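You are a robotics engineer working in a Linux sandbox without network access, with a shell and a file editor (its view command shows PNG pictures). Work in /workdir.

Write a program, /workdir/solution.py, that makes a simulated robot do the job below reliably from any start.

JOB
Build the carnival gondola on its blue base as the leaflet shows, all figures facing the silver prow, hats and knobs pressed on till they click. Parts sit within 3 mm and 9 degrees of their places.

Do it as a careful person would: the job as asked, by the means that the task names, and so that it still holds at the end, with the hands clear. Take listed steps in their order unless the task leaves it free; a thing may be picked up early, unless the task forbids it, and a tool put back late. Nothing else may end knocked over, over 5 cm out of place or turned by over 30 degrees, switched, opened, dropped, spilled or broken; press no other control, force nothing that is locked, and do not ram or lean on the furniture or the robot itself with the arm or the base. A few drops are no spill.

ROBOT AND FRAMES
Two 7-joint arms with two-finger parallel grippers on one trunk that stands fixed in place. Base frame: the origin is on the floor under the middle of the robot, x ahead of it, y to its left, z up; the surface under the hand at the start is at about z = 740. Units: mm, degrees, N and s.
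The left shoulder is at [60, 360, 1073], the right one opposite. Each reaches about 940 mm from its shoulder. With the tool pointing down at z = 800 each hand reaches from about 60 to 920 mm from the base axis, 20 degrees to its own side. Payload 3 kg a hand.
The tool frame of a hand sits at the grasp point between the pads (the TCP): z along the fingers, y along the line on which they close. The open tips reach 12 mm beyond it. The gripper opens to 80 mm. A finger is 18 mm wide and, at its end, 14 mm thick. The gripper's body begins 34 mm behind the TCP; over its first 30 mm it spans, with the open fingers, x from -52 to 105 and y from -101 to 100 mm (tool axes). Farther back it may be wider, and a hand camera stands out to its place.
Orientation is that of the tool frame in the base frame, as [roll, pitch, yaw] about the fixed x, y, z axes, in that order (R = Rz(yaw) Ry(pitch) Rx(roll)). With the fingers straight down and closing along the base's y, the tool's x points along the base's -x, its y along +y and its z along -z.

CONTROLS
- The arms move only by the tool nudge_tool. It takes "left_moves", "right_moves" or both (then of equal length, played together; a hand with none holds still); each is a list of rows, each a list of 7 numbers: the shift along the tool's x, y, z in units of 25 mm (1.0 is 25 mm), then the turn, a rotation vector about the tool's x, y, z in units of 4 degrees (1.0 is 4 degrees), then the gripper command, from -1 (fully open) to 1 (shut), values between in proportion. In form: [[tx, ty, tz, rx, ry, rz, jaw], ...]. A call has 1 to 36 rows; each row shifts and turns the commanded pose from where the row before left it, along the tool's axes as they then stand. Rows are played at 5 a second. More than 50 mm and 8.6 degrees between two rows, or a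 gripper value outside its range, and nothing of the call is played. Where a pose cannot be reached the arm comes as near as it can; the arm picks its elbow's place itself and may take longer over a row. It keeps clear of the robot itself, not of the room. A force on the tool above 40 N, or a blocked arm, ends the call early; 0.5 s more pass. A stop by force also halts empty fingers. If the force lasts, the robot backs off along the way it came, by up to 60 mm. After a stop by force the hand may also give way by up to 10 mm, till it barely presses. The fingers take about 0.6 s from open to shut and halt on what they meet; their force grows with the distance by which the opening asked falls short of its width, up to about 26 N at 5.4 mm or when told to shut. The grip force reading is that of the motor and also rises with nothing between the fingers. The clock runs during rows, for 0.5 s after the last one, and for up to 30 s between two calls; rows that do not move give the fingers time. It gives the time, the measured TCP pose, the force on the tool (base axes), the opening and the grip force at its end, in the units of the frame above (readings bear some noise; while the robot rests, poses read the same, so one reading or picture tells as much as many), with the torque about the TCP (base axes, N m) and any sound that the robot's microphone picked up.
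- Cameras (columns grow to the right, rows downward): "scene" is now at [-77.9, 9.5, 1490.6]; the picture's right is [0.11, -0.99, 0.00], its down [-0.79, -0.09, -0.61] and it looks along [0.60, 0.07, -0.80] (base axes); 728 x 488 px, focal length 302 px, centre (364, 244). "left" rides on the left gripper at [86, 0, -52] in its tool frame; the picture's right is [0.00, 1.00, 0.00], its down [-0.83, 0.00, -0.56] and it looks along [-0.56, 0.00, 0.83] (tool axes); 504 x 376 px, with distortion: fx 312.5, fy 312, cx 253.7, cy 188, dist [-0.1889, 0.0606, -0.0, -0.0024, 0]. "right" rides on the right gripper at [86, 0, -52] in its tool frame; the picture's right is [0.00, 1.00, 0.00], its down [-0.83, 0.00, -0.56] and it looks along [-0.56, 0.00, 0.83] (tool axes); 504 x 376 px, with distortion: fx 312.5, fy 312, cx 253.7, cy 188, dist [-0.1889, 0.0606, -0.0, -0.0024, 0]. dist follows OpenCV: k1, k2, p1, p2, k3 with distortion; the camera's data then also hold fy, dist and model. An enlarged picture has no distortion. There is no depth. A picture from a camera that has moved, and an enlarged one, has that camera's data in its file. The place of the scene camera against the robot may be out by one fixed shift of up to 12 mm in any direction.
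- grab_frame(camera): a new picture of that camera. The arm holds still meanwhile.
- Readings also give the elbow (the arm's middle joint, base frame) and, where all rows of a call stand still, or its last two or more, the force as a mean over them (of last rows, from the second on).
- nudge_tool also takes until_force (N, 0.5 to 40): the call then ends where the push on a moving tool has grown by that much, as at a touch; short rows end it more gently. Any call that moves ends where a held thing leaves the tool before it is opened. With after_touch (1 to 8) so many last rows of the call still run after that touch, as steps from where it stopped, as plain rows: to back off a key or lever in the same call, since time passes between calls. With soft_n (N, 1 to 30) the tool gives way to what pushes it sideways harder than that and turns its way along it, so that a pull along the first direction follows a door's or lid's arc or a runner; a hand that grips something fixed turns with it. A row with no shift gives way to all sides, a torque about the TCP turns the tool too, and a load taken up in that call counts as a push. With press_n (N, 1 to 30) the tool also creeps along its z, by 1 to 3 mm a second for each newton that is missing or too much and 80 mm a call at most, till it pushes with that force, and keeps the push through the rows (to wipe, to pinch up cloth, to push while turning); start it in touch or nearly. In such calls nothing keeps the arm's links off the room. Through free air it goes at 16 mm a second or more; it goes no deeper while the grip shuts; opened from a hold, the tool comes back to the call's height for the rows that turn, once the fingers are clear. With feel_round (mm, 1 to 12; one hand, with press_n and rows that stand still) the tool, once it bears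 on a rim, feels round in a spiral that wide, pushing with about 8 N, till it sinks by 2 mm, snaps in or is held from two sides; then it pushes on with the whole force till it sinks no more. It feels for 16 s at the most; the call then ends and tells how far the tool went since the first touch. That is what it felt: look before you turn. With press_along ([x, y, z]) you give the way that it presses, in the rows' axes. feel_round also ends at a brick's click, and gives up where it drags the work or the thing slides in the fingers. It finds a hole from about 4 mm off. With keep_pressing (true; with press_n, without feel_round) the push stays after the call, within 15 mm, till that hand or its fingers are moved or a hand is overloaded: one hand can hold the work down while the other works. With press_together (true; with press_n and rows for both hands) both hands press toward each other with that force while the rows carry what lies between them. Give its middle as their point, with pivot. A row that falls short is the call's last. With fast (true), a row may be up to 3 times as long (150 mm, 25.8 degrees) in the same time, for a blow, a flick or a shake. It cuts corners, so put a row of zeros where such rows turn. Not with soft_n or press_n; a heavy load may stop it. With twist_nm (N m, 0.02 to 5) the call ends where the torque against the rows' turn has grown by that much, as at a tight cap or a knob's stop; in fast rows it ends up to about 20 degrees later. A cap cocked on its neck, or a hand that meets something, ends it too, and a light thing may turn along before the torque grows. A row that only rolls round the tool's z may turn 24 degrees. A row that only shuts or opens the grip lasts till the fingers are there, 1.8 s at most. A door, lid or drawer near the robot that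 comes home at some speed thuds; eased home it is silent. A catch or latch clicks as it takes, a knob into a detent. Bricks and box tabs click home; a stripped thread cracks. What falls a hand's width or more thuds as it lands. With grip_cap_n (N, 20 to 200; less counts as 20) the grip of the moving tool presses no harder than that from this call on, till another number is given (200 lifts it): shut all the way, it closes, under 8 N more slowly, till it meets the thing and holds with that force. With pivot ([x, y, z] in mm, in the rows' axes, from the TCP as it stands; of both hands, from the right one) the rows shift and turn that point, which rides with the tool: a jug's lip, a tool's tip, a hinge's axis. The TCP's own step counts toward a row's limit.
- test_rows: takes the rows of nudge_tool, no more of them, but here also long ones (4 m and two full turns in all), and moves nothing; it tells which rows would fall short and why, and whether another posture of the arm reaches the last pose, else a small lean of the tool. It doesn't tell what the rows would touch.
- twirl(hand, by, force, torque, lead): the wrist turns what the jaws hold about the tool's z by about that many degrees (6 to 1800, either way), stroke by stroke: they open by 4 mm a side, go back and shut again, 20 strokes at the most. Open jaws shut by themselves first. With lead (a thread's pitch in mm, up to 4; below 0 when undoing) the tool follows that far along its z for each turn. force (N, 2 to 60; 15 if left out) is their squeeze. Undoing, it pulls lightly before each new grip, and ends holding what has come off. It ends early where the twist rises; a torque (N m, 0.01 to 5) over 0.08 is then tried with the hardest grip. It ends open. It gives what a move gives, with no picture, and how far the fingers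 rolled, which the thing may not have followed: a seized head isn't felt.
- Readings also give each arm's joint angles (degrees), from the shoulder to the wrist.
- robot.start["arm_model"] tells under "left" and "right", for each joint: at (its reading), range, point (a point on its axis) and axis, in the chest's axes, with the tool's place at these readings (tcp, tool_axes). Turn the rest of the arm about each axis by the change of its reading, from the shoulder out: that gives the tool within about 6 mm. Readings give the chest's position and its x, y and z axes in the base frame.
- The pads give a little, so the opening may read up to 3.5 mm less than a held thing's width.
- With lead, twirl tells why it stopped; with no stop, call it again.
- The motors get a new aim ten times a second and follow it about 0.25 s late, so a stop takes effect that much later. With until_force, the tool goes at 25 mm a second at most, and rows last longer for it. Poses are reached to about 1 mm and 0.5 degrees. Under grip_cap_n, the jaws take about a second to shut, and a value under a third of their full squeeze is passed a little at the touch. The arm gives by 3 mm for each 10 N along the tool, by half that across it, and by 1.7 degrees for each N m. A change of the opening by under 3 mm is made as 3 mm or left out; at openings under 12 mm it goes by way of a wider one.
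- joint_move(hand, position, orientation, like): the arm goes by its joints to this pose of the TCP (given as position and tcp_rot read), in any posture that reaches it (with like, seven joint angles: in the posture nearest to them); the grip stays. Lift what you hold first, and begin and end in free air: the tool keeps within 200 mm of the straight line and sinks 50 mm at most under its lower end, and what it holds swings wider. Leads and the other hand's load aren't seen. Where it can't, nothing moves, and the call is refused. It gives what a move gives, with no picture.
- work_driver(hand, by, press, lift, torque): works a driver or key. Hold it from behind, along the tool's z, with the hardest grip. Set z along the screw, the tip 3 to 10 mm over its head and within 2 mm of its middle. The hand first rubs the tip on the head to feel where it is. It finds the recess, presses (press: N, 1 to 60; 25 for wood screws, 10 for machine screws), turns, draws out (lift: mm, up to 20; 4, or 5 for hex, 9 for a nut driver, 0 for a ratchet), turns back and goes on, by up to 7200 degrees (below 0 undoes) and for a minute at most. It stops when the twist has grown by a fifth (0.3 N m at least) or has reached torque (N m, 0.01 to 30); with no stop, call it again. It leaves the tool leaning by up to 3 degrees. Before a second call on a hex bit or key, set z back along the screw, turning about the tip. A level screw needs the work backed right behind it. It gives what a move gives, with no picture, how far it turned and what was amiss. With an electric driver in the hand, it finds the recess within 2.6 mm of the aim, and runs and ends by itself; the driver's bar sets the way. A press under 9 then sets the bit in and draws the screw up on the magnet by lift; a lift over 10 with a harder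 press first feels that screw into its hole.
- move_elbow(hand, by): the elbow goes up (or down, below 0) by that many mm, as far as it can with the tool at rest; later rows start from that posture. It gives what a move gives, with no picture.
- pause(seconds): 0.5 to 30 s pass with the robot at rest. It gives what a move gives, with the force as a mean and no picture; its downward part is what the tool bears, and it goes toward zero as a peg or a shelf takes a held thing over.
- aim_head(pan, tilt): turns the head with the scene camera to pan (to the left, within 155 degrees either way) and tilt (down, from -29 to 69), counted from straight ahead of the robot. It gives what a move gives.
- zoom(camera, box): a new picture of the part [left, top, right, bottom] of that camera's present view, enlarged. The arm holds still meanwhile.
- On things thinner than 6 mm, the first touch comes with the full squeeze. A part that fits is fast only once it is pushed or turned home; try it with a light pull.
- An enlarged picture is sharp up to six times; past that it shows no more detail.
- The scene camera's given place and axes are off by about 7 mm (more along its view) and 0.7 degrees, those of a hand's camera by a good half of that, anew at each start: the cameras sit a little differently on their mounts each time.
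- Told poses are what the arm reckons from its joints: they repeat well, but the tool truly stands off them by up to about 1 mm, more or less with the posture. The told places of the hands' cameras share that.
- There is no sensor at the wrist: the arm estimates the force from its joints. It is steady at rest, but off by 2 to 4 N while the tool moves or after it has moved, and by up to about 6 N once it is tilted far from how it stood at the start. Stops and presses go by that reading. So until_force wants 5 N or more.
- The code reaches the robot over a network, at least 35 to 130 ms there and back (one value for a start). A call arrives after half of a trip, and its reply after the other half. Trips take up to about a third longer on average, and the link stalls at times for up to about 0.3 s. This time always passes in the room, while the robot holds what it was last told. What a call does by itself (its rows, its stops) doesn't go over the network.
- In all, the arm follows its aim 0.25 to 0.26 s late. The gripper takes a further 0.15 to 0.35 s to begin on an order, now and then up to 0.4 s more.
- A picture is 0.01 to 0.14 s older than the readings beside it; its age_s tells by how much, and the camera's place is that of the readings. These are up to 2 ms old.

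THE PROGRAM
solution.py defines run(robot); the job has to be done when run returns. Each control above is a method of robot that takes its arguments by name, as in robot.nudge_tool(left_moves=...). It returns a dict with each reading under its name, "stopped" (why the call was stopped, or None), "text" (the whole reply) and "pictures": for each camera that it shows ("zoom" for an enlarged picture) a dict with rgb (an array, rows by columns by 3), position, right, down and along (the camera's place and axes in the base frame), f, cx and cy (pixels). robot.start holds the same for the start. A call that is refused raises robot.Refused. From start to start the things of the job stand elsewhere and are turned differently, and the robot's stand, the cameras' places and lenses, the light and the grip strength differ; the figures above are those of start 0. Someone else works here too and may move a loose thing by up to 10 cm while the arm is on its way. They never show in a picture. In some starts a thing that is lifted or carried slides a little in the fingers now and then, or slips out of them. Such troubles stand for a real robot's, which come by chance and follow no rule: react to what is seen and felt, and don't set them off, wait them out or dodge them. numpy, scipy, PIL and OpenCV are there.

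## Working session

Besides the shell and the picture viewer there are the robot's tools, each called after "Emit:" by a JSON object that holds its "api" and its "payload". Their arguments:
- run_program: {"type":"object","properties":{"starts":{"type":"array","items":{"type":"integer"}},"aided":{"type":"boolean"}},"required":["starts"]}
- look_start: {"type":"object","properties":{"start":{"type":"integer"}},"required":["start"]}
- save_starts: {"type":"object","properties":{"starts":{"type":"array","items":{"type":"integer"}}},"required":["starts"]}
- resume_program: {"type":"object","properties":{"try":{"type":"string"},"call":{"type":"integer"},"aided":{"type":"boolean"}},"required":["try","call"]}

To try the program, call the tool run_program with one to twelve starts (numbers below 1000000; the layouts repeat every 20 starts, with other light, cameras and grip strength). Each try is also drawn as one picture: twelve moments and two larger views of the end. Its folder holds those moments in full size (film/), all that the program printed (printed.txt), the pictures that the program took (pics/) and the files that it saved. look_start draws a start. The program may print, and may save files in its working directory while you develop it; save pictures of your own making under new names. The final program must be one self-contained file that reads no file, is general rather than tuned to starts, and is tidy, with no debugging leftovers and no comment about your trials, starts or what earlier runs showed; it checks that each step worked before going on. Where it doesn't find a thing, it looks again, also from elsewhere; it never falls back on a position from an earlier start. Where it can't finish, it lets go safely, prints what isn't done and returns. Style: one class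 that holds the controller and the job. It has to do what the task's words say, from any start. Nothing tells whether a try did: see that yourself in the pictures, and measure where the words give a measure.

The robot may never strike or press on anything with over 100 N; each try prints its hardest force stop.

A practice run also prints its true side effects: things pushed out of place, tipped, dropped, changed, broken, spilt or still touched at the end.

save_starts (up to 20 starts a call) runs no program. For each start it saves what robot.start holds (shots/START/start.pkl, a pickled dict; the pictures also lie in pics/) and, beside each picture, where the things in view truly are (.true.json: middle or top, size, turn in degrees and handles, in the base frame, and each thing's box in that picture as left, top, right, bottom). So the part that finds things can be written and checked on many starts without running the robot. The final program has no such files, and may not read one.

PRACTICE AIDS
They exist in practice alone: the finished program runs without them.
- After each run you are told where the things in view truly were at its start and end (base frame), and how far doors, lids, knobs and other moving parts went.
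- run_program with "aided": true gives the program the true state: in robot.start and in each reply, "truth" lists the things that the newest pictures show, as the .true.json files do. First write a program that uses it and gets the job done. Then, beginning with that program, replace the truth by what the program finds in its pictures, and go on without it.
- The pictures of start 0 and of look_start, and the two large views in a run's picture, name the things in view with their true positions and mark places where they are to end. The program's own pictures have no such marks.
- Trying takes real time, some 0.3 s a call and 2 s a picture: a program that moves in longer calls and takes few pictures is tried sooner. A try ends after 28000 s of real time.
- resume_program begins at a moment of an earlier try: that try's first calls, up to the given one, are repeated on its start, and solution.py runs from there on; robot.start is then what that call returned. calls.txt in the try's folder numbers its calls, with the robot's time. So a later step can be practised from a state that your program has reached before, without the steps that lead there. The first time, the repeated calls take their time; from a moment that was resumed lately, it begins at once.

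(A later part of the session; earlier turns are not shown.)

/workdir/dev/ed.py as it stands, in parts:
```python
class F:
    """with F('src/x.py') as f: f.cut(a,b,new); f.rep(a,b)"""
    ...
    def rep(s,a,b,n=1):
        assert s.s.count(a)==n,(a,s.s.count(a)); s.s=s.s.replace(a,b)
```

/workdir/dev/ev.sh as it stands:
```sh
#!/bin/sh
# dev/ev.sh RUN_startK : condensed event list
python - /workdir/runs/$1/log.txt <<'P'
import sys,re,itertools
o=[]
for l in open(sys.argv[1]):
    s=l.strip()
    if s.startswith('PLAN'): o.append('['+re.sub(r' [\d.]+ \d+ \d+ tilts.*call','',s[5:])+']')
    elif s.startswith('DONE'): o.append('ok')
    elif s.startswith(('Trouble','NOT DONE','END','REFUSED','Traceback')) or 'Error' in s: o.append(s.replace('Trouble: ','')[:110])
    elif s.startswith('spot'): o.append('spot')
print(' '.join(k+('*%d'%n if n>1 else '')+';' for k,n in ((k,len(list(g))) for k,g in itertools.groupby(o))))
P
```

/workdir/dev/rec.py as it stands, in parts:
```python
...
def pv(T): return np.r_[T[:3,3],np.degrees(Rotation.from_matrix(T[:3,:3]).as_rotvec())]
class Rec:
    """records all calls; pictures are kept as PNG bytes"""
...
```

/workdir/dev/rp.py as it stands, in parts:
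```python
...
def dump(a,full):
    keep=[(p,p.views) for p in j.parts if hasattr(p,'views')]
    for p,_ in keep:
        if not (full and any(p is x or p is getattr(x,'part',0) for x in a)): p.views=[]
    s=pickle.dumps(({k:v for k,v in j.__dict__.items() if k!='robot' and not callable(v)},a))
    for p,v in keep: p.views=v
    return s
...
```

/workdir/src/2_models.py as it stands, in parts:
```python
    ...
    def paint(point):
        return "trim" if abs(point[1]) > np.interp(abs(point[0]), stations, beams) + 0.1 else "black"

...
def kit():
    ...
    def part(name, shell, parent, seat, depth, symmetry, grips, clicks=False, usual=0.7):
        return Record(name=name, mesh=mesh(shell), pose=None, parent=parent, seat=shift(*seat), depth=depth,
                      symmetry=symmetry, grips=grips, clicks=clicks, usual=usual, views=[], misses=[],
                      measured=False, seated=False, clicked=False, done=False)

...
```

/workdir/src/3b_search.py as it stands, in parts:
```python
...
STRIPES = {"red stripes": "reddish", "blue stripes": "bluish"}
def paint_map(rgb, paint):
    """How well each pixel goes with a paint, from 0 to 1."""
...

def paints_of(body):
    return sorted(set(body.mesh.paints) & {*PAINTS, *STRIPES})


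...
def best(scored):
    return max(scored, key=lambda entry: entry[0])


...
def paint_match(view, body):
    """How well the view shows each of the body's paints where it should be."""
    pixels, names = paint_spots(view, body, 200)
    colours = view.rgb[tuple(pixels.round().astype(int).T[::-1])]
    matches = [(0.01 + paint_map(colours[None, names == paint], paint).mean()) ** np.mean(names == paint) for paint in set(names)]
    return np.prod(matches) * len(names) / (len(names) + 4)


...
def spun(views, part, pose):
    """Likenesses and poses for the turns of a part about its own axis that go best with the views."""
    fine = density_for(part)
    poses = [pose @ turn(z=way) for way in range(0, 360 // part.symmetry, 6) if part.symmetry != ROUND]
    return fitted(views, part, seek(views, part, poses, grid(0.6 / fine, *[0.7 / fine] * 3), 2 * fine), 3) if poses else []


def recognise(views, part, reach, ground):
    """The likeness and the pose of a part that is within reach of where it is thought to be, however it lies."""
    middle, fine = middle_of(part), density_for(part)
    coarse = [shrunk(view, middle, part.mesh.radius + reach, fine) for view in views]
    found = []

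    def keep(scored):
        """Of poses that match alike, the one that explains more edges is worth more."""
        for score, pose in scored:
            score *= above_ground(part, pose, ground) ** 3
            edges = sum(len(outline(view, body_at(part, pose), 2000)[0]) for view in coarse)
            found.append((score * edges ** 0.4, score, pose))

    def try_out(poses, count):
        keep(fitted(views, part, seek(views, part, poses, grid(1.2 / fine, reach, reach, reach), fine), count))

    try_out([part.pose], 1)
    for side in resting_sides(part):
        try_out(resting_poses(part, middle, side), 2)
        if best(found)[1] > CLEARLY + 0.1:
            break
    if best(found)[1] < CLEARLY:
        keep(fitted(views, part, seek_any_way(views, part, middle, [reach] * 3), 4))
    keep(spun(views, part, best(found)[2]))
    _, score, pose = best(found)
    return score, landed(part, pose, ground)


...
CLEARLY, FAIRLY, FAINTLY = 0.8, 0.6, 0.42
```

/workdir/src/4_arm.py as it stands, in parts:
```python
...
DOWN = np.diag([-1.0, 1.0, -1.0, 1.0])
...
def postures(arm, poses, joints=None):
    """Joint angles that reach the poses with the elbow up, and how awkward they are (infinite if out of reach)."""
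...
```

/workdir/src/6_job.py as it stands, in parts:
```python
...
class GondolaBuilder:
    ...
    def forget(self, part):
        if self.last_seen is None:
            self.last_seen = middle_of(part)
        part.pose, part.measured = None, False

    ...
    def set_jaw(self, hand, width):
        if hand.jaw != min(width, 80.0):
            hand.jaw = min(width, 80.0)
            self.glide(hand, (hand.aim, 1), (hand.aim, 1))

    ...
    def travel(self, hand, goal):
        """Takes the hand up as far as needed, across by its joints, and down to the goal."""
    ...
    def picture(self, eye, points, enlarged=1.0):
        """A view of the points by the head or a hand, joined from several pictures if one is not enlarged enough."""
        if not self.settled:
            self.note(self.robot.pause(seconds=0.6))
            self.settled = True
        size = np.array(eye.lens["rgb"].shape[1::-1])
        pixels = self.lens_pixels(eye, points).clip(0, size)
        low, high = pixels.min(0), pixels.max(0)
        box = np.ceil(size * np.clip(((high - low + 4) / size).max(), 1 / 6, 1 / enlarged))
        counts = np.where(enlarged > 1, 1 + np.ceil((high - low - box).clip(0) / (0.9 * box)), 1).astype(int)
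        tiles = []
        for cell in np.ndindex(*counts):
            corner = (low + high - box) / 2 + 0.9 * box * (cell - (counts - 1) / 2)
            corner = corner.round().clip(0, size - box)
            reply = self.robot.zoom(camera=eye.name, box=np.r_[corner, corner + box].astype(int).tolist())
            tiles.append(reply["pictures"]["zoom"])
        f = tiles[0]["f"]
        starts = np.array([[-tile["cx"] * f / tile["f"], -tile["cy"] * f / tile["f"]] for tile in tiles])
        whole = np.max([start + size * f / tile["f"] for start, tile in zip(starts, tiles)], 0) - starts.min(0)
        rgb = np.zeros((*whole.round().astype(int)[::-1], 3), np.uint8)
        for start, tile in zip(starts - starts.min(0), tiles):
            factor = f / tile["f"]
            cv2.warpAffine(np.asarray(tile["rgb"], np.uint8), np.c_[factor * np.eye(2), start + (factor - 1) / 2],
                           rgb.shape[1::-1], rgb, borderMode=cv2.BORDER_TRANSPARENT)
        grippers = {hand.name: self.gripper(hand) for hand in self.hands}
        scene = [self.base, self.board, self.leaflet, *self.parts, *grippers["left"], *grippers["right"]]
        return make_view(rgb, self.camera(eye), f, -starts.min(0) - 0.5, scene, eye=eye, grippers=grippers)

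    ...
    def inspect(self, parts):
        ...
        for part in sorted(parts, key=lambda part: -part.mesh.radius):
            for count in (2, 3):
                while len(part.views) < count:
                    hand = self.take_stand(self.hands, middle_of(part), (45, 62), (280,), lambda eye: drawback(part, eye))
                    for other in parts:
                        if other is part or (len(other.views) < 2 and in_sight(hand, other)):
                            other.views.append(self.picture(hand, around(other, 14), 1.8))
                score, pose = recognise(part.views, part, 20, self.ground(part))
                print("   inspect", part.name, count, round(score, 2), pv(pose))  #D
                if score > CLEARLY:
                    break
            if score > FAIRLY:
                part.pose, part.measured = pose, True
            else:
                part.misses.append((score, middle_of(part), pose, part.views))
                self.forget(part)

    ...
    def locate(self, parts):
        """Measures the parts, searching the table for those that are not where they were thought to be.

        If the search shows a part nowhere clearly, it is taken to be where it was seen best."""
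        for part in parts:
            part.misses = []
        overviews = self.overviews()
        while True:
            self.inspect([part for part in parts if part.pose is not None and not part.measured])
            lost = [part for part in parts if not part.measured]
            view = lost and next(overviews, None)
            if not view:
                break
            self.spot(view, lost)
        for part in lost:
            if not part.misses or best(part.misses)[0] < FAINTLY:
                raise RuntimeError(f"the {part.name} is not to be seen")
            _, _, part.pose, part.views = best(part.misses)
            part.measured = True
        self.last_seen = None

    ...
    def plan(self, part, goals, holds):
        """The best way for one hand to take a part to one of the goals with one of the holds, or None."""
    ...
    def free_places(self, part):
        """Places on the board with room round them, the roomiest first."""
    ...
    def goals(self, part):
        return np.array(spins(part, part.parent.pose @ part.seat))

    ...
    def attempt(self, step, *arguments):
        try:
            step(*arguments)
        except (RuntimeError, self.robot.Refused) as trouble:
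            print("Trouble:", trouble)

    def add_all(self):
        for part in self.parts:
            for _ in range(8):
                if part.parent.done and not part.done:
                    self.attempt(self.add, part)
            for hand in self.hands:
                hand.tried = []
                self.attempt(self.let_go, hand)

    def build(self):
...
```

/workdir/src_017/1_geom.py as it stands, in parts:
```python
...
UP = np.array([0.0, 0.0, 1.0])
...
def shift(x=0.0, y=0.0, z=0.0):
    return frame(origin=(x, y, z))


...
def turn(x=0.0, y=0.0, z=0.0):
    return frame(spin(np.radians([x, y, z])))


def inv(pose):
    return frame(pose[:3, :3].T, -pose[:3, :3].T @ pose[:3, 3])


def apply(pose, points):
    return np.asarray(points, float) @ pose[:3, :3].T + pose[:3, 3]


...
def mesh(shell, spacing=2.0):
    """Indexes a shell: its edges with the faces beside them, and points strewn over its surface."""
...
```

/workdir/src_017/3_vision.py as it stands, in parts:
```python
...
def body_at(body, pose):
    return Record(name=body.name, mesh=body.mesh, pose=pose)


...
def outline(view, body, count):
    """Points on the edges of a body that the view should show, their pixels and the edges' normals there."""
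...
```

View /tmp/m.png

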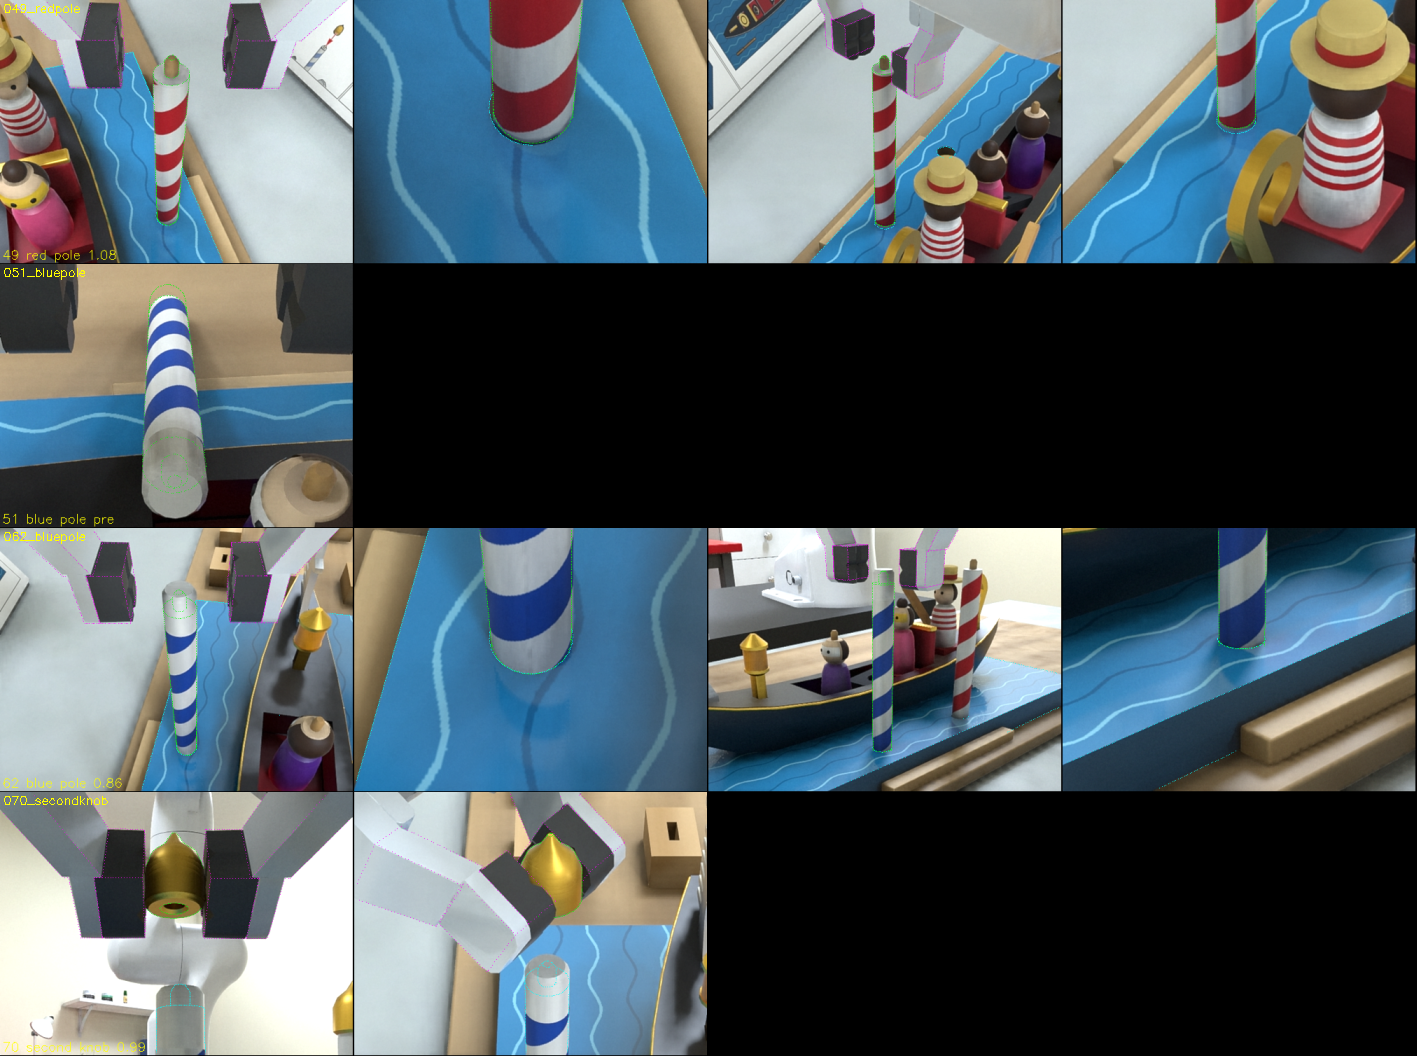

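```bash
cd /workdir && cat dev/rp.py; grep -n -A6 "def round_peg" src/2_models.py; cat src/3_vision.py; grep -l "inspect .* pole" runs/*/log.txt | while read f; do grep -H "inspect .* pole" $f | awk -F'[][]' '{split($2,a," "); if (a[4]*a[4]+a[5]*a[5]>200) print}'; done
```

```text
"""python dev/rp.py RUN names.. : replays a run with its own solution.py; pickles state+arguments of those methods/functions to /tmp/snap/RUN/.
name! = only when it raises; name+ = also keep the pictures taken inside (third entry); part views are dropped unless name*"""
import os,sys,pickle,copy,shutil
os.environ['OMP_NUM_THREADS']=os.environ['OPENBLAS_NUM_THREADS']='1'
exec(open('/workdir/dev/t.py').read())
run=sys.argv[1]; out='/tmp/snap/'+run; os.makedirs(out,exist_ok=True); os.chdir(out)
G={'__name__':'sol'}; exec(compile(open('/workdir/runs/%s/solution.py'%run).read(),'sol','exec'),G); G['SHOW']=lambda *a:None
r=Replay(run); j=G['GondolaBuilder'](r)
def dump(a,full):
    keep=[(p,p.views) for p in j.parts if hasattr(p,'views')]
    for p,_ in keep:
        if not (full and any(p is x or p is getattr(x,'part',0) for x in a)): p.views=[]
    s=pickle.dumps(({k:v for k,v in j.__dict__.items() if k!='robot' and not callable(v)},a))
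    for p,v in keep: p.views=v
    return s
def hook(name,flags,f):
    def g(*a):
        nm=[getattr(getattr(x,'part',x),'name') for x in a if isinstance(getattr(getattr(x,'part',x),'name',0),str)]
        path='%04d_%s_%s.pkl'%(r.n,name,'_'.join(nm[:2]).replace(' ','')); s=dump(a,'*' in flags); k=len(r.seen)
        if '!' not in flags: open(path,'wb').write(s)
        try: return f(*a)
        except Exception: open(path,'wb').write(s); raise
        finally:
            if '+' in flags: pickle.dump(r.seen[k:],open(path+'.calls','wb'))
    return g
for n in sys.argv[2:]:
    m=n.rstrip('!+*')
    if m in G: G[m]=hook(m,n,G[m])
    else: setattr(j,m,hook(m,n,getattr(j,m)))
so=sys.stdout; sys.stdout=open('log.txt','w')
try: j.build()
except End as e: print(e,file=so)
except Exception as e: print('exc',e,file=so)
12:def round_peg(radius, low, high, x=0.0, y=0.0):
13-    return lathe([(radius, low), (radius, high - 1.5), (radius - 1, high)], "wood", x, y)
14-
15-
16-def tabbed(length, outline, paint):
17-    """A plate with a chamfered tab at its foot."""
18-    return (plate([(-length / 2, 1.5), (length / 2, 1.5)] + outline, 4, paint)
# ------------------------------------------------------------------------------------------ vision
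# A view is a picture with its camera. A body is a mesh with a pose.

TONES = np.array([[1 / 3, 1 / 3, 1 / 3], [1.0, -1.0, 0.0], [0.4, 0.4, -0.8]])  # brightness, redness, yellowness


def make_view(rgb, camera, f, centre, scene=(), **more):
    """scene lists the bodies that may hide things in this view."""
    tones = cv2.transform(cv2.GaussianBlur(rgb.astype(np.float32), (0, 0), 0.8), TONES)
    grain = np.median(np.linalg.norm(tones[::4, 2:] - tones[::4, :-2], axis=2)) / 2
    return Record(rgb=rgb, tones=tones, grain=grain, camera=camera, f=f, centre=centre, size=np.array(rgb.shape[1::-1]),
                  scene=scene, **more)


def told_camera(picture):
    axes = np.transpose([picture["right"], picture["down"], picture["along"]])
    return frame(Rotation.from_matrix(axes).as_matrix(), picture["position"])


def body_at(body, pose):
    return Record(name=body.name, mesh=body.mesh, pose=pose)


def middle_of(body):
    return apply(body.pose, body.mesh.middle)


def around(body, margin):
    """Points that enclose a body with a margin."""
    return (apply(body.pose, body.mesh.corners)[:, None] + margin * np.r_[np.eye(3), -np.eye(3)]).reshape(-1, 3)


def project(view, points):
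    local = apply(inv(view.camera), points)
    return local[..., :2] / np.maximum(local[..., 2:], 1.0) * view.f + view.centre


def in_picture(view, pixels, border=3):
    return np.all((pixels > border) & (pixels < view.size - 1 - border), axis=-1)


def on_level(view, pixels, z):
    """Where the rays through these pixels meet the level z."""
    flat = (np.asarray(pixels, float) - view.centre) / view.f
    rays = np.concatenate([flat, np.ones_like(flat[..., :1])], -1) @ view.camera[:3, :3].T
    return view.camera[:3, 3] + rays * (z - view.camera[2, 3]) / rays[..., 2:]


def hidden(eye, points, bodies, depth=0.7):
    """Which of the points lie behind one of the bodies, as seen from the eye."""
    covered = np.zeros(len(points), bool)
    if not len(points):
        return covered
    ahead = unit(points.mean(0) - eye)
    across = unit(np.cross(ahead, [0.36, 0.8, 0.48]))
    axes = np.array([across, np.cross(ahead, across), ahead]).T
    local = (points - eye) @ axes
    spots = local[:, :2] / local[:, 2:]
    rays, reach = unit(local), np.linalg.norm(local, axis=1)
    for body in bodies:
        middle = (apply(body.pose, body.mesh.middle) - eye) @ axes
        nearest = rays * np.clip(rays @ middle, 0, reach)[:, None]
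        asked = np.flatnonzero(~covered & (np.linalg.norm(nearest - middle, axis=1) < body.mesh.radius))
        if not len(asked):
            continue
        corners = (apply(body.pose, body.mesh.corners) - eye) @ axes
        nearness = 1 / np.maximum(corners[:, 2], 1.0)
        flat, nearness = (corners[:, :2] * nearness[:, None])[body.mesh.faces], nearness[body.mesh.faces]
        area = cross2(flat[:, 1] - flat[:, 0], flat[:, 2] - flat[:, 0])
        front = (area < -1e-12) & (nearness.max(1) < 1)
        flat, nearness, area = flat[front], nearness[front], area[front]
        low, high, (x, y) = flat.min(1), flat.max(1), spots[asked].T[:, :, None]
        point, face = np.nonzero((x > low[:, 0]) & (x < high[:, 0]) & (y > low[:, 1]) & (y < high[:, 1]))
        point = asked[point]
        spokes = flat[face] - spots[point, None]
        shares = cross2(np.roll(spokes, -1, 1), np.roll(spokes, -2, 1)) / area[face, None]
        before = (shares * nearness[face]).sum(1) * (local[point, 2] - depth) > 1
        covered[point[before & (shares > 1e-4).all(1)]] = True
    return covered


def scene_with(scene, body):
    return [body] + [other for other in scene if other.name != body.name and other.pose is not None]


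def outline(view, body, count):
    """Points on the edges of a body that the view should show, their pixels and the edges' normals there."""
    shape, eye = body.mesh, view.camera[:3, 3]
    sight = unit(apply(inv(body.pose), eye) - shape.corners[shape.faces[:, 0]])
    one, other = ((shape.normals * sight).sum(1) > 0)[shape.sides.T]
    drawn = np.all(shape.paints[shape.sides] != "plain", axis=1)
    ends = apply(body.pose, shape.corners[shape.edges[drawn & ((one != other) | (shape.sharp & one))]])
    spans = ends[:, 1] - ends[:, 0]
    lengths = np.linalg.norm(np.cross(spans, unit(ends.mean(1) - eye)), axis=1) + 1e-9
    pixel = max(np.linalg.norm(middle_of(body) - eye) - shape.radius / 2, 80) / view.f
    marks = np.arange(pixel / 2, lengths.sum(), max(2 * pixel, lengths.sum() / 20000))
    edge = np.searchsorted(np.cumsum(lengths), marks)
    points = ends[edge, 1] - spans[edge] * ((np.cumsum(lengths)[edge] - marks) / lengths[edge])[:, None]
    keep = np.flatnonzero(in_picture(view, project(view, points)))
    keep = keep[np.linspace(0, len(keep) - 1, min(count, len(keep))).astype(int)]
    keep = keep[~hidden(eye, points[keep], scene_with(view.scene, body))]
    pixels = project(view, points[keep])
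    tangents = unit(project(view, points[keep] + unit(spans[edge[keep]])) - pixels)
    return points[keep], pixels, tangents[:, ::-1] * [1, -1]


def nearest_edges(view, pixels, normals, reach):
    """How far along each normal the picture has an edge (pixels), and how clear it is (0 to 1)."""
    steps = np.arange(-np.ceil(reach) - 2, np.ceil(reach) + 2.5)
    tangents = normals[:, ::-1] * [1, -1]
    strips = []
    for side in (-3, -1.5, 0, 1.5, 3):
        at = ((pixels + side * tangents)[:, None] + steps[:, None] * normals[:, None]).astype(np.float32)
        strips.append(cv2.remap(view.tones, at, None, cv2.INTER_LINEAR, borderMode=cv2.BORDER_REPLICATE))
    profile = np.mean(strips, 0)
    slope = np.linalg.norm(profile[:, 2:] - profile[:, :-2], axis=2) / 2
    askew = np.linalg.norm(strips[3] - strips[1], axis=2)[:, 2:-2] / 3
    before, here, after = slope[:, :-2], slope[:, 1:-1], slope[:, 2:]
    strength = np.maximum(here - askew - 0.5 * view.grain, 0) * ((here >= before) & (here > after))
    clear = strength / (strength + 0.01 * (profile[:, 2:-2, 0] + 24))
    offsets = steps[2:-2] + np.clip(0.5 * (before - after) / np.minimum(before - 2 * here + after, -1e-9), -0.5, 0.5)
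    best = np.argmax(clear * np.exp(-(offsets / reach) ** 2), axis=1)
    rows = np.arange(len(best))
    return offsets[rows, best], clear[rows, best]


def scale_at(view, point):
    """Pixels for each mm."""
    return view.f / apply(inv(view.camera), point)[..., 2]


def edge_equations(view, body, centre, reach):
    """Linear equations for the twist of a body about a centre that lays its edges on the picture's."""
    points, pixels, normals = outline(view, body, 400)
    if len(points) < 4:
        return np.zeros((0, 6)), np.zeros(0), np.zeros(0), 1.0
    scales = scale_at(view, points)
    reach = max(reach * np.median(scales), 1.6)
    offsets, clear = nearest_edges(view, pixels, normals, reach)
    radial = ((pixels - view.centre) * normals).sum(1) / view.f
    pull = np.c_[normals, -radial] @ view.camera[:3, :3].T * scales[:, None]
    return np.c_[pull, np.cross(points - centre, pull)], offsets, clear, reach


def leeway(mm, degrees):
    """The expected error of a pose, along and about the base axes."""
    return np.r_[np.broadcast_to(mm, 3), np.radians(np.broadcast_to(degrees, 3))]


def fit(views, loose, stands=(), landmarks=lambda view: [], reaches=(2.0, 1.2, 0.7, 0.4, 0.25, 0.25)):
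    """Moves bodies and cameras till the meshes lie on the edges in the views.

    loose lists (body, leeway). stands lists (views, leeway) for views whose cameras may move as one,
    and farther along their line of sight. landmarks gives the bodies in a view whose poses are sure.
    Edges are looked for within the reaches (mm).
    """
    bodies = [body for body, _ in loose]
    centre = middle_of((bodies + landmarks(views[0]))[0])
    slots = {id(view): len(loose) + k for k, (group, _) in enumerate(stands) for view in group}
    depths = [np.zeros(6)] * len(loose) + [np.r_[10 * unit(centre - group[0].camera[:3, 3]), 0, 0, 0] for group, _ in stands]
    prior = block_diag(*(np.linalg.inv(np.diag(slack ** 2) + np.outer(depth, depth))
                         for (_, slack), depth in zip([*loose, *stands], depths)))
    sights = [(view, k, body) for view in views for k, body in enumerate(bodies + landmarks(view))]
    moved = np.zeros(len(prior))
    for reach in reaches:
        rows, offsets, trust, widths = [], [], [], []
        for view, k, body in sights:
            slopes, offset, clear, width = edge_equations(view, body, centre, reach)
            row = np.zeros((len(offset), len(prior) // 6, 6))
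            if k < len(loose):
                row[:, k] = slopes
            if id(view) in slots:
                row[:, slots[id(view)]] = -slopes
            rows.append(row.reshape(len(offset), len(prior)))
            offsets.append(offset)
            trust.append(clear ** 2)
            widths.append(np.full(len(offset), width))
        rows, offsets, trust, widths = map(np.concatenate, (rows, offsets, trust, widths))
        step = np.zeros(len(prior))
        for narrowing in (1.0, 0.8, 0.6, 0.5, 0.5):
            weights = 0.5 * trust / (1 + ((offsets - rows @ step) / (narrowing * widths)) ** 2) ** 2
            information = rows.T @ (rows * weights[:, None]) + prior
            step = np.linalg.solve(information, rows.T @ (weights * offsets) - prior @ moved)
        moved += step
        for (body, _), twist in zip(loose, step.reshape(-1, 6)):
            body.pose = twisted(body.pose, twist, centre)
        for view in views:
            if id(view) in slots:
                view.camera = twisted(view.camera, step.reshape(-1, 6)[slots[id(view)]], centre)


runs/022_start60/log.txt:   inspect red pole 2 0.54 [619.73  99.24 777.12  78.63 -61.92  58.32]
runs/022_start60/log.txt:   inspect red pole 3 0.56 [621.4   92.43 765.55  87.24 -27.2   27.09]
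runs/022_start60/log.txt:   inspect red pole 3 0.01 [263.    90.01 793.27 -19.72 178.27   0.28]
runs/022_start60/log.txt:   inspect red pole 2 0.31 [626.27 -44.87 734.03  48.94  73.15 -97.34]
runs/022_start60/log.txt:   inspect red pole 3 0.62 [622.24 -29.59 764.25  58.71  83.64 -83.65]
runs/022_start60/log.txt:   inspect red pole 2 0.62 [ 617.48 -162.71  764.38  -77.23   55.1    55.24]
runs/022_start60/log.txt:   inspect red pole 3 0.46 [ 623.37 -124.31  752.62  -71.2   -65.95  -65.92]
runs/022_start60/log.txt:   inspect red pole 2 0.55 [ 623.79  -10.64  751.51  -31.61 -109.1  -108.88]
runs/022_start60/log.txt:   inspect red pole 3 0.31 [619.3  -17.32 772.77 -77.2   56.28  56.23]
runs/022_start60/log.txt:   inspect red pole 2 0.41 [623.46  84.42 765.98 -87.49  32.48  31.69]
runs/022_start60/log.txt:   inspect red pole 3 0.44 [ 613.54   79.06  763.86  -25.55 -113.3  -113.15]
runs/022_start60/log.txt:   inspect red pole 3 0.38 [ 617.01  212.17  768.06 -120.81  -13.04  120.69]
runs/022_start60/log.txt:   inspect red pole 2 0.1 [ 539.69   89.03  770.53    8.17 -115.35  122.79]
runs/022_start60/log.txt:   inspect red pole 3 0.24 [515.73  -3.12 794.08 -22.38 115.07 115.01]
runs/022_start60/log.txt:   inspect red pole 2 0.5 [ 321.97 -188.67  809.21  -87.7    26.2    26.31]
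runs/022_start60/log.txt:   inspect red pole 3 0.36 [ 317.28 -101.6   798.1    55.88   86.22  -86.61]
runs/022_start60/log.txt:   inspect red pole 2 0.39 [ 681.48 -396.35  750.73   79.5   -65.57  -73.63]
runs/022_start60/log.txt:   inspect red pole 3 0.36 [ 575.55 -398.47  744.68  -19.77   85.54  -18.32]
runs/022_start60/log.txt:   inspect red pole 2 0.59 [292.44 -64.44 771.78 -83.3   40.29  40.21]
runs/022_start60/log.txt:   inspect red pole 3 0.56 [292.18 -55.23 751.4  -79.48  49.89  49.91]
runs/022_start60/log.txt:   inspect red pole 2 0.17 [ 628.99 -223.97  729.11  -55.03  -49.08  -62.67]
runs/022_start60/log.txt:   inspect red pole 3 0.25 [ 624.71 -255.88  744.74  -78.39   52.52   52.55]
runs/022_start60/log.txt:   inspect red pole 2 0.58 [520.57 -23.75 779.52 -74.3   46.02  56.6 ]
runs/022_start60/log.txt:   inspect red pole 3 0.39 [517.34  77.47 786.75  56.61  83.11 -88.21]
runs/022_start60/log.txt:   inspect red pole 2 0.79 [248.87 433.04 744.91  85.08 -34.88  34.82]
runs/022_start60/log.txt:   inspect red pole 3 0.92 [247.5  321.82 744.76 -49.09  93.75  93.94]
runs/022_start62/log.txt:   inspect blue pole 2 0.93 [425.59 -61.97 753.44  15.58  56.86  20.98]
```

```bash
cd /workdir && cat dev/ed.py && python - <<'E'
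exec(open('dev/ed.py').read())
with F('src/3b_search.py') as f:
    f.rep('''def paints_of(body):''','''def paint_share(colours, paint):
    """How well colours go with a paint. Stripes have to show both their colours."""
    both = (STRIPES[paint], "white") if paint in STRIPES else ()
    return min([paint_map(colours, paint).mean()] + [5 * paint_map(colours, one).mean() for one in both])


def paints_of(body):''',1)
    f.rep('''(0.01 + paint_map(colours[None, names == paint], paint).mean()) ** np.mean(names == paint)''','''(0.01 + paint_share(colours[None, names == paint], paint)) ** np.mean(names == paint)''',1)
    f.rep('''def recognise(views, part, reach, ground):''','''def end_over_end(part, pose):
    middle = shift(*part.mesh.middle)
    return pose @ middle @ turn(x=180) @ inv(middle)


def clash(part, pose, others):
    """The share of a part's surface that lies where other bodies are."""
    points = apply(pose, part.mesh.skin[:300])
    return sum(np.mean(KDTree(apply(other.pose, other.mesh.skin)).query(points)[0] < 2) for other in others)


def recognise(views, part, reach, ground):''',1)
    f.rep('''    keep(spun(views, part, best(found)[2]))
''','''    try_out([end_over_end(part, best(found)[2])], 1)
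    keep(spun(views, part, best(found)[2]))
''',1)
with F('src/6_job.py') as f:
    f.rep('''                print("   inspect", part.name, count, round(score, 2), pv(pose))  #D
''','''                others = [other for other in self.parts if other.done and other is not part.parent]
                print("   inspect", part.name, count, round(score, 2), pv(pose), "clash %.2f" % clash(part, pose, others))  #D
                score *= 1 - clash(part, pose, others)
''',1)
    f.rep('''            if not part.misses or best(part.misses)[0] < FAINTLY:
''','''            part.searches += 1
            if not part.misses or best(part.misses)[0] < FAINTLY:
''',1)
    f.rep('''if part.parent.done and not part.done:
                    self.attempt(self.add, part)''','''if part.parent.done and not part.done and part.searches < 3:
                    self.attempt(self.add, part)''',1)
with F('src/2_models.py') as f:
    f.rep('views=[], misses=[],','views=[], misses=[], searches=0,',1)
E
cat > dev/main.py <<'E'
_N=[0]; os.makedirs('show',exist_ok=True)
def SHOW(views,bodies,label=''):
    ims=[]
    for v in views:
        sc=min(376/v.size[1],700/v.size[0]); im=cv2.resize(np.clip(v.rgb[:,:,::-1]*1.3,0,255).astype(np.uint8),None,fx=sc,fy=sc,interpolation=cv2.INTER_AREA)
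        for b,c in zip(bodies,[(0,255,0),(255,255,0),(255,0,255),(255,0,255)]+[(0,255,0)]*20):
            for p in ((outline(v,b,400)[1]+.5)*sc-.5).round().astype(int): im[min(p[1],im.shape[0]-1),min(p[0],im.shape[1]-1)]=c
        ims.append(np.pad(im[::-1,::-1],[(0,377-im.shape[0]),(0,2),(0,0)]))
    im=np.ascontiguousarray(np.hstack(ims)); _N[0]+=1
    cv2.putText(im,'%d %s %s'%(_N[0],bodies[0].name,label),(3,370),0,.6,(0,255,255),1); cv2.imwrite('show/%03d_%s.png'%(_N[0],bodies[0].name.replace(' ','')),im)
def sabotage(j,todo):
    """dev: lets a part fall after it is picked. todo: name -> (height, tilt, roll) at a free place, or ('seat', height, dx, dy), or a list of such"""
    pick=j.pick; todo={k:v if isinstance(v,list) else [v] for k,v in todo.items()}
    def g(part,plan):
        pick(part,plan); hand=plan.hand
        if not todo.get(part.name): return
        s=todo[part.name].pop(0)
        if s[0]=='seat': tool=shift(s[2],s[3],part.depth+s[1])@j.goals(part)[0]@inv(hand.hold) if 0 else shift(s[2],s[3],part.depth+s[1])@plan.goal@inv(hand.hold)
        elif s[0]=='here': tool=shift(s[2],s[3],s[1])@hand.aim
        else:
            T=np.array([shift(*p+s[0]*UP)@turn(z=w)@DOWN@turn(y=s[1])@turn(x=s[2]) for p in j.free_places(part)[:1] for w in range(10,360,40)])
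            tool=T[postures(hand.arm,T)[1].argmin()]
        j.travel(hand,tool); hand.load=None; j.set_jaw(hand,60); j.forget(part); raise RuntimeError('SABOTAGE '+part.name)
    j.pick=g
_recognise=recognise
def recognise(views,part,reach,ground):
    a=[Record(**{**{k:x for k,x in vars(v).items() if k not in('tones','eye','grippers')},'scene':[body_at(b,b.pose) for b in v.scene if b.pose is not None]}) for v in views],part.name,part.pose,reach,ground
    r=_recognise(views,part,reach,ground)
    if r[0]<CLEARLY or r[1][2,2]<.97:
        os.makedirs('recog',exist_ok=True); pickle.dump((*a,r),open('recog/%03d_%s.pkl'%(len(os.listdir('recog')),part.name.replace(' ','')),'wb'))
    return r
def run(robot):
    sys.stdout=open('log.txt','w',buffering=1); cv2.setNumThreads(1)
    j=GondolaBuilder(Rec(robot)); only,todo=CASES.get(int(os.getcwd().split('start')[-1]),(None,{}))
    sabotage(j,todo)
    if only:
        add=j.add; j.add=lambda p:add(p) if p.name in only else None
    note=j.note
    def capped(r):
        if time.process_time()>CAP: raise KeyboardInterrupt('CPU CAP')
        note(r)
    j.note=capped
    try: j.build()
    except (Exception,KeyboardInterrupt): traceback.print_exc(file=sys.stdout)
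    print('END not done:',[p.name for p in j.parts if not p.done and (not only or p.name in only)],'t',j.reading['t'],'cpu %.0f'%time.process_time())
    sys.stdout=sys.__stdout__; print(' '*3000)
E
cat > dev/cases.py <<'E'
CAP=800
P=('hull','red pole','blue pole')
CASES={
63:(P,{'red pole':[('here',10,-20,30),(110,25,0)],'blue pole':[('seat',60,-45,-10),('here',20,0,0)]}),
64:(P,{'red pole':[('seat',40,10,-20),(120,15,10)],'blue pole':[('here',30,10,60),('seat',50,-100,-60)]}),
65:(P,{'red pole':[('seat',50,-20,-150),('here',20,0,0)],'blue pole':[('here',20,-15,15),('seat',30,25,-40)]}),
}
E
sed -n 150,196p src/1_geom.py; df -h /workdir | tail -1; ./build.sh dev/rec.py dev/cases.py dev/main.py
```

```text
class F:
    """with F('src/x.py') as f: f.cut(a,b,new); f.rep(a,b)"""
    def __init__(s,p): s.p='/workdir/'+p; s.s=open(s.p).read()
    def __enter__(s): return s
    def __exit__(s,e,*a):
        if e is None: open(s.p,'w').write(s.s)
    def cut(s,a,b,new):
        assert s.s.count(a)==1,(a,s.s.count(a)); i=s.s.index(a); k=s.s.index(b,i+1) if b else len(s.s); s.s=s.s[:i]+new+s.s[k:]
    def rep(s,a,b,n=1):
        assert s.s.count(a)==n,(a,s.s.count(a)); s.s=s.s.replace(a,b)
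def placed(pose, shell):
    return [(apply(pose, triangle), paint) for triangle, paint in shell]


def plate(outline, thickness, paint):
    """An upright plate whose outline is given counter-clockwise as (x, z)."""
    rings = [[(x, y, z) for x, z in outline] for y in (thickness / 2, -thickness / 2)]
    return loft(rings, paint)


def opening(outline):
    """The mouth of a hole, as a dark patch on the face it is cut in."""
    return cap(np.asarray(outline) + 0.01 * UP, "hole")


def socket(outline):
    """The mouth of a hole in the foot of a part."""
    return cap(outline[::-1] - 0.01 * UP, "hole")


def mesh(shell, spacing=2.0):
    """Indexes a shell: its edges with the faces beside them, and points strewn over its surface."""
    triangles = np.array([triangle for triangle, _ in shell])
    normals = np.cross(triangles[:, 1] - triangles[:, 0], triangles[:, 2] - triangles[:, 0])
    areas = np.linalg.norm(normals, axis=1) / 2
    real = areas > 1e-7
    triangles, normals, areas = triangles[real], unit(normals[real]), areas[real]
    paints = np.array([paint for _, paint in shell])[real]
    corners, faces = np.unique(triangles.reshape(-1, 3).round(5) + 0.0, axis=0, return_inverse=True)
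    faces = faces.reshape(-1, 3)
    beside = {}
    for face, (a, b, c) in enumerate(faces):
        for edge in ((a, b), (b, c), (c, a)):
            beside.setdefault((min(edge), max(edge)), []).append(face)
    sides = np.array([(pair[0], pair[-1]) for pair in beside.values()])
    one, other = sides.T
    sharp = (one == other) | (paints[one] != paints[other]) | ((normals[one] * normals[other]).sum(1) < 0.62)
    random = np.random.default_rng(0)
    count = int(areas.sum() / spacing ** 2)
    strewn = np.searchsorted(np.cumsum(areas), (random.permutation(count) + 0.5) / count * areas.sum())
    skin = np.einsum("nk,nkd->nd", random.dirichlet([1, 1, 1], count), triangles[strewn])
    middle = (corners.min(0) + corners.max(0)) / 2
    return Record(corners=corners, faces=faces, normals=normals, paints=paints, edges=np.array(list(beside)),
                  sides=sides, sharp=sharp, skin=skin, skin_faces=strewn, middle=middle,
                  radius=np.linalg.norm(corners - middle, axis=1).max())


/dev/vda        252G   16G   66G  20% /
2140 solution.py
```

```bash
cd /workdir && tail -5 solution.py && grep -n "searches" solution.py
```

```text
    j.note=capped
    try: j.build()
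    except (Exception,KeyboardInterrupt): traceback.print_exc(file=sys.stdout)
    print('END not done:',[p.name for p in j.parts if not p.done and (not only or p.name in only)],'t',j.reading['t'],'cpu %.0f'%time.process_time())
    sys.stdout=sys.__stdout__; print(' '*3000)
372:                      symmetry=symmetry, grips=grips, clicks=clicks, usual=usual, views=[], misses=[], searches=0,
1575:            part.searches += 1
1965:                if part.parent.done and not part.done and part.searches < 3:
```

Emit:
{"api": "run_program", "payload": {"starts": [101,63,64,65,106,107,108,109,110,111,112,113]}}

```text
start 101: the simulator could not run this start; take another

start 63: the simulator could not run this start; take another

start 64: the program ran to its end; ended at 807 s after 391 calls; force stops 0; side effects: none; picture: runs/024_start64/film.png
truly, at the start (base frame, mm): gondola hull middle [496.0, -20.0, 773.0], turned -90.0 degrees; red seat middle [438.0, 119.0, 772.0], turned 6.0 degrees; pink lady figure middle [652.0, 202.0, 776.0], turned 104.0 degrees; purple gentleman figure middle [640.0, 385.0, 776.0], turned -23.0 degrees; striped gondolier figure middle [536.0, 295.0, 776.0], turned -150.0 degrees; silver prow comb middle [683.0, -269.0, 793.0], turned -90.0 degrees; gold stern curl middle [623.0, -260.0, 783.0], turned -90.0 degrees; wooden oar middle [563.0, -279.0, 797.0], turned -90.0 degrees; little lantern middle [735.0, -355.0, 764.0], turned -20.0 degrees; red striped pole middle [633.0, -365.0, 810.0], turned -90.0 degrees; blue striped pole middle [568.0, -365.0, 810.0], turned -90.0 degrees; straw hat middle [600.0, 226.0, 756.0], turned 97.0 degrees; black hat middle [633.0, 329.0, 757.0], turned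 -90.0 degrees; gold knob middle [774.0, -247.0, 747.0], turned -179.0 degrees; gold knob middle [619.0, -334.0, 758.0], turned 66.0 degrees; canal base middle [633.0, -20.0, 763.0], turned -90.0 degrees
truly, at the end (base frame, mm): gondola hull middle [625.0, -20.0, 789.0], turned -90.0 degrees; red seat middle [438.0, 119.0, 772.0], turned 6.0 degrees; pink lady figure middle [652.0, 202.0, 776.0], turned 104.0 degrees; purple gentleman figure middle [640.0, 385.0, 776.0], turned -23.0 degrees; striped gondolier figure middle [536.0, 295.0, 776.0], turned -150.0 degrees; silver prow comb middle [683.0, -270.0, 793.0], turned -90.0 degrees; gold stern curl middle [623.0, -260.0, 783.0], turned -90.0 degrees; wooden oar middle [563.0, -279.0, 797.0], turned -90.0 degrees; little lantern middle [735.0, -355.0, 764.0], turned -20.0 degrees; red striped pole middle [680.0, 15.0, 809.0], turned 113.0 degrees; blue striped pole middle [680.0, -60.0, 809.0], turned -15.0 degrees; straw hat middle [600.0, 226.0, 756.0], turned 97.0 degrees; black hat middle [633.0, 329.0, 757.0], turned -90.0 degrees; gold knob middle [774.0, -247.0, 747.0], turned -179.0 degrees; gold knob middle [620.0, -334.0, 758.0], turned -15.0 degrees

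start 65: the simulator could not run this start; take another

start 106: the simulator could not run this start; take another

start 107: the simulator could not run this start; take another

start 108: the simulator could not run this start; take another

start 109: the simulator could not run this start; take another

start 110: the simulator could not run this start; take another

start 111: the simulator could not run this start; take another

start 112: the simulator could not run this start; take another

start 113: the simulator could not run this start; take another
```

```bash
cd /workdir; for d in runs/024_*; do echo "$d: $(ls $d | tr '\n' ' ') | $(wc -l < $d/log.txt 2>/dev/null) $(stat -c %y $d/log.txt 2>/dev/null | cut -c12-19)"; done; free -m; ps aux --sort=-%mem | head -4 | cut -c1-150; dev/ev.sh 024_start64; grep "inspect.*pole" runs/024_start64/log.txt
```

```text
runs/024_start101: log.txt pics printed.txt rec.pkl recog show solution.py  | 31 07:43:12
runs/024_start106: log.txt pics printed.txt rec.pkl recog show solution.py  | 20 07:01:07
runs/024_start107: log.txt pics printed.txt rec.pkl recog show solution.py  | 35 07:42:06
runs/024_start108: log.txt pics printed.txt rec.pkl recog show solution.py  | 34 07:43:14
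runs/024_start109: log.txt pics printed.txt rec.pkl recog show solution.py  | 31 07:42:25
runs/024_start110: log.txt pics printed.txt rec.pkl recog show solution.py  | 29 07:43:08
runs/024_start111: log.txt pics printed.txt rec.pkl recog show solution.py  | 23 07:43:41
runs/024_start112: log.txt pics printed.txt rec.pkl recog show solution.py  | 36 07:01:18
runs/024_start113: log.txt pics printed.txt rec.pkl recog show solution.py  | 23 07:44:00
runs/024_start63: log.txt pics printed.txt rec.pkl recog show solution.py  | 46 07:42:28
runs/024_start64: calls.txt film film.png log.txt pics printed.txt rec.pkl recog show solution.py  | 89 07:51:45
runs/024_start65: log.txt pics printed.txt rec.pkl recog show solution.py  | 29 07:42:13
               total        used        free      shared  buff/cache   available
Mem:            3984         371        3169          13         677        3613
Swap:              0           0           0
USER       PID %CPU %MEM    VSZ   RSS TTY      STAT START   TIME COMMAND
root         1  0.3  0.3  65644 13564 ?        S<Ll  2026   3:15 /process_api --firecracker-init --addr 0.0.0.0:2024 --max-ws-buffer-size 32768 --bloc
agent    12071  0.0  0.1   7112  4204 ?        R    07:52   0:00 ps aux --sort=-%mem
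spot*15; [hull direct left 113]; ok; [red pole direct right 141]; SABOTAGE red pole; spot*2; [red pole direct left 204]; SABOTAGE red pole; spot; [red pole direct right 237]; ok; [blue pole direct right 273]; SABOTAGE blue pole; spot; [blue pole direct right 306]; SABOTAGE blue pole; spot; [blue pole direct left 339]; ok; END not done: [] t 807.2 cpu 384;
   inspect red pole 2 1.18 [ 633.71 -364.41  754.88    0.01   -0.07   13.19] clash 0.00
   inspect blue pole 2 1.22 [ 568.74 -364.64  754.86   -0.07   -0.07    4.82] clash 0.00
   inspect red pole 2 0.2 [798.66  40.3  751.48  55.84  86.34 -91.7 ] clash 0.00
   inspect red pole 3 0.26 [790.85 -41.87 745.42 -88.05  21.75  19.94] clash 0.00
   inspect red pole 2 1.07 [688.98 -10.49 761.82  -1.69  -1.11 -20.68] clash 0.00
   inspect red pole 2 1.18 [ 441.95 -105.27  756.53   42.32   92.07  -80.01] clash 0.00
   inspect blue pole 2 0.95 [ 578.34 -304.38  750.61    0.49    0.12  -12.12] clash 0.00
   inspect blue pole 2 0.99 [ 580.79 -118.44  766.61    0.04   -0.77  179.48] clash 0.00
```

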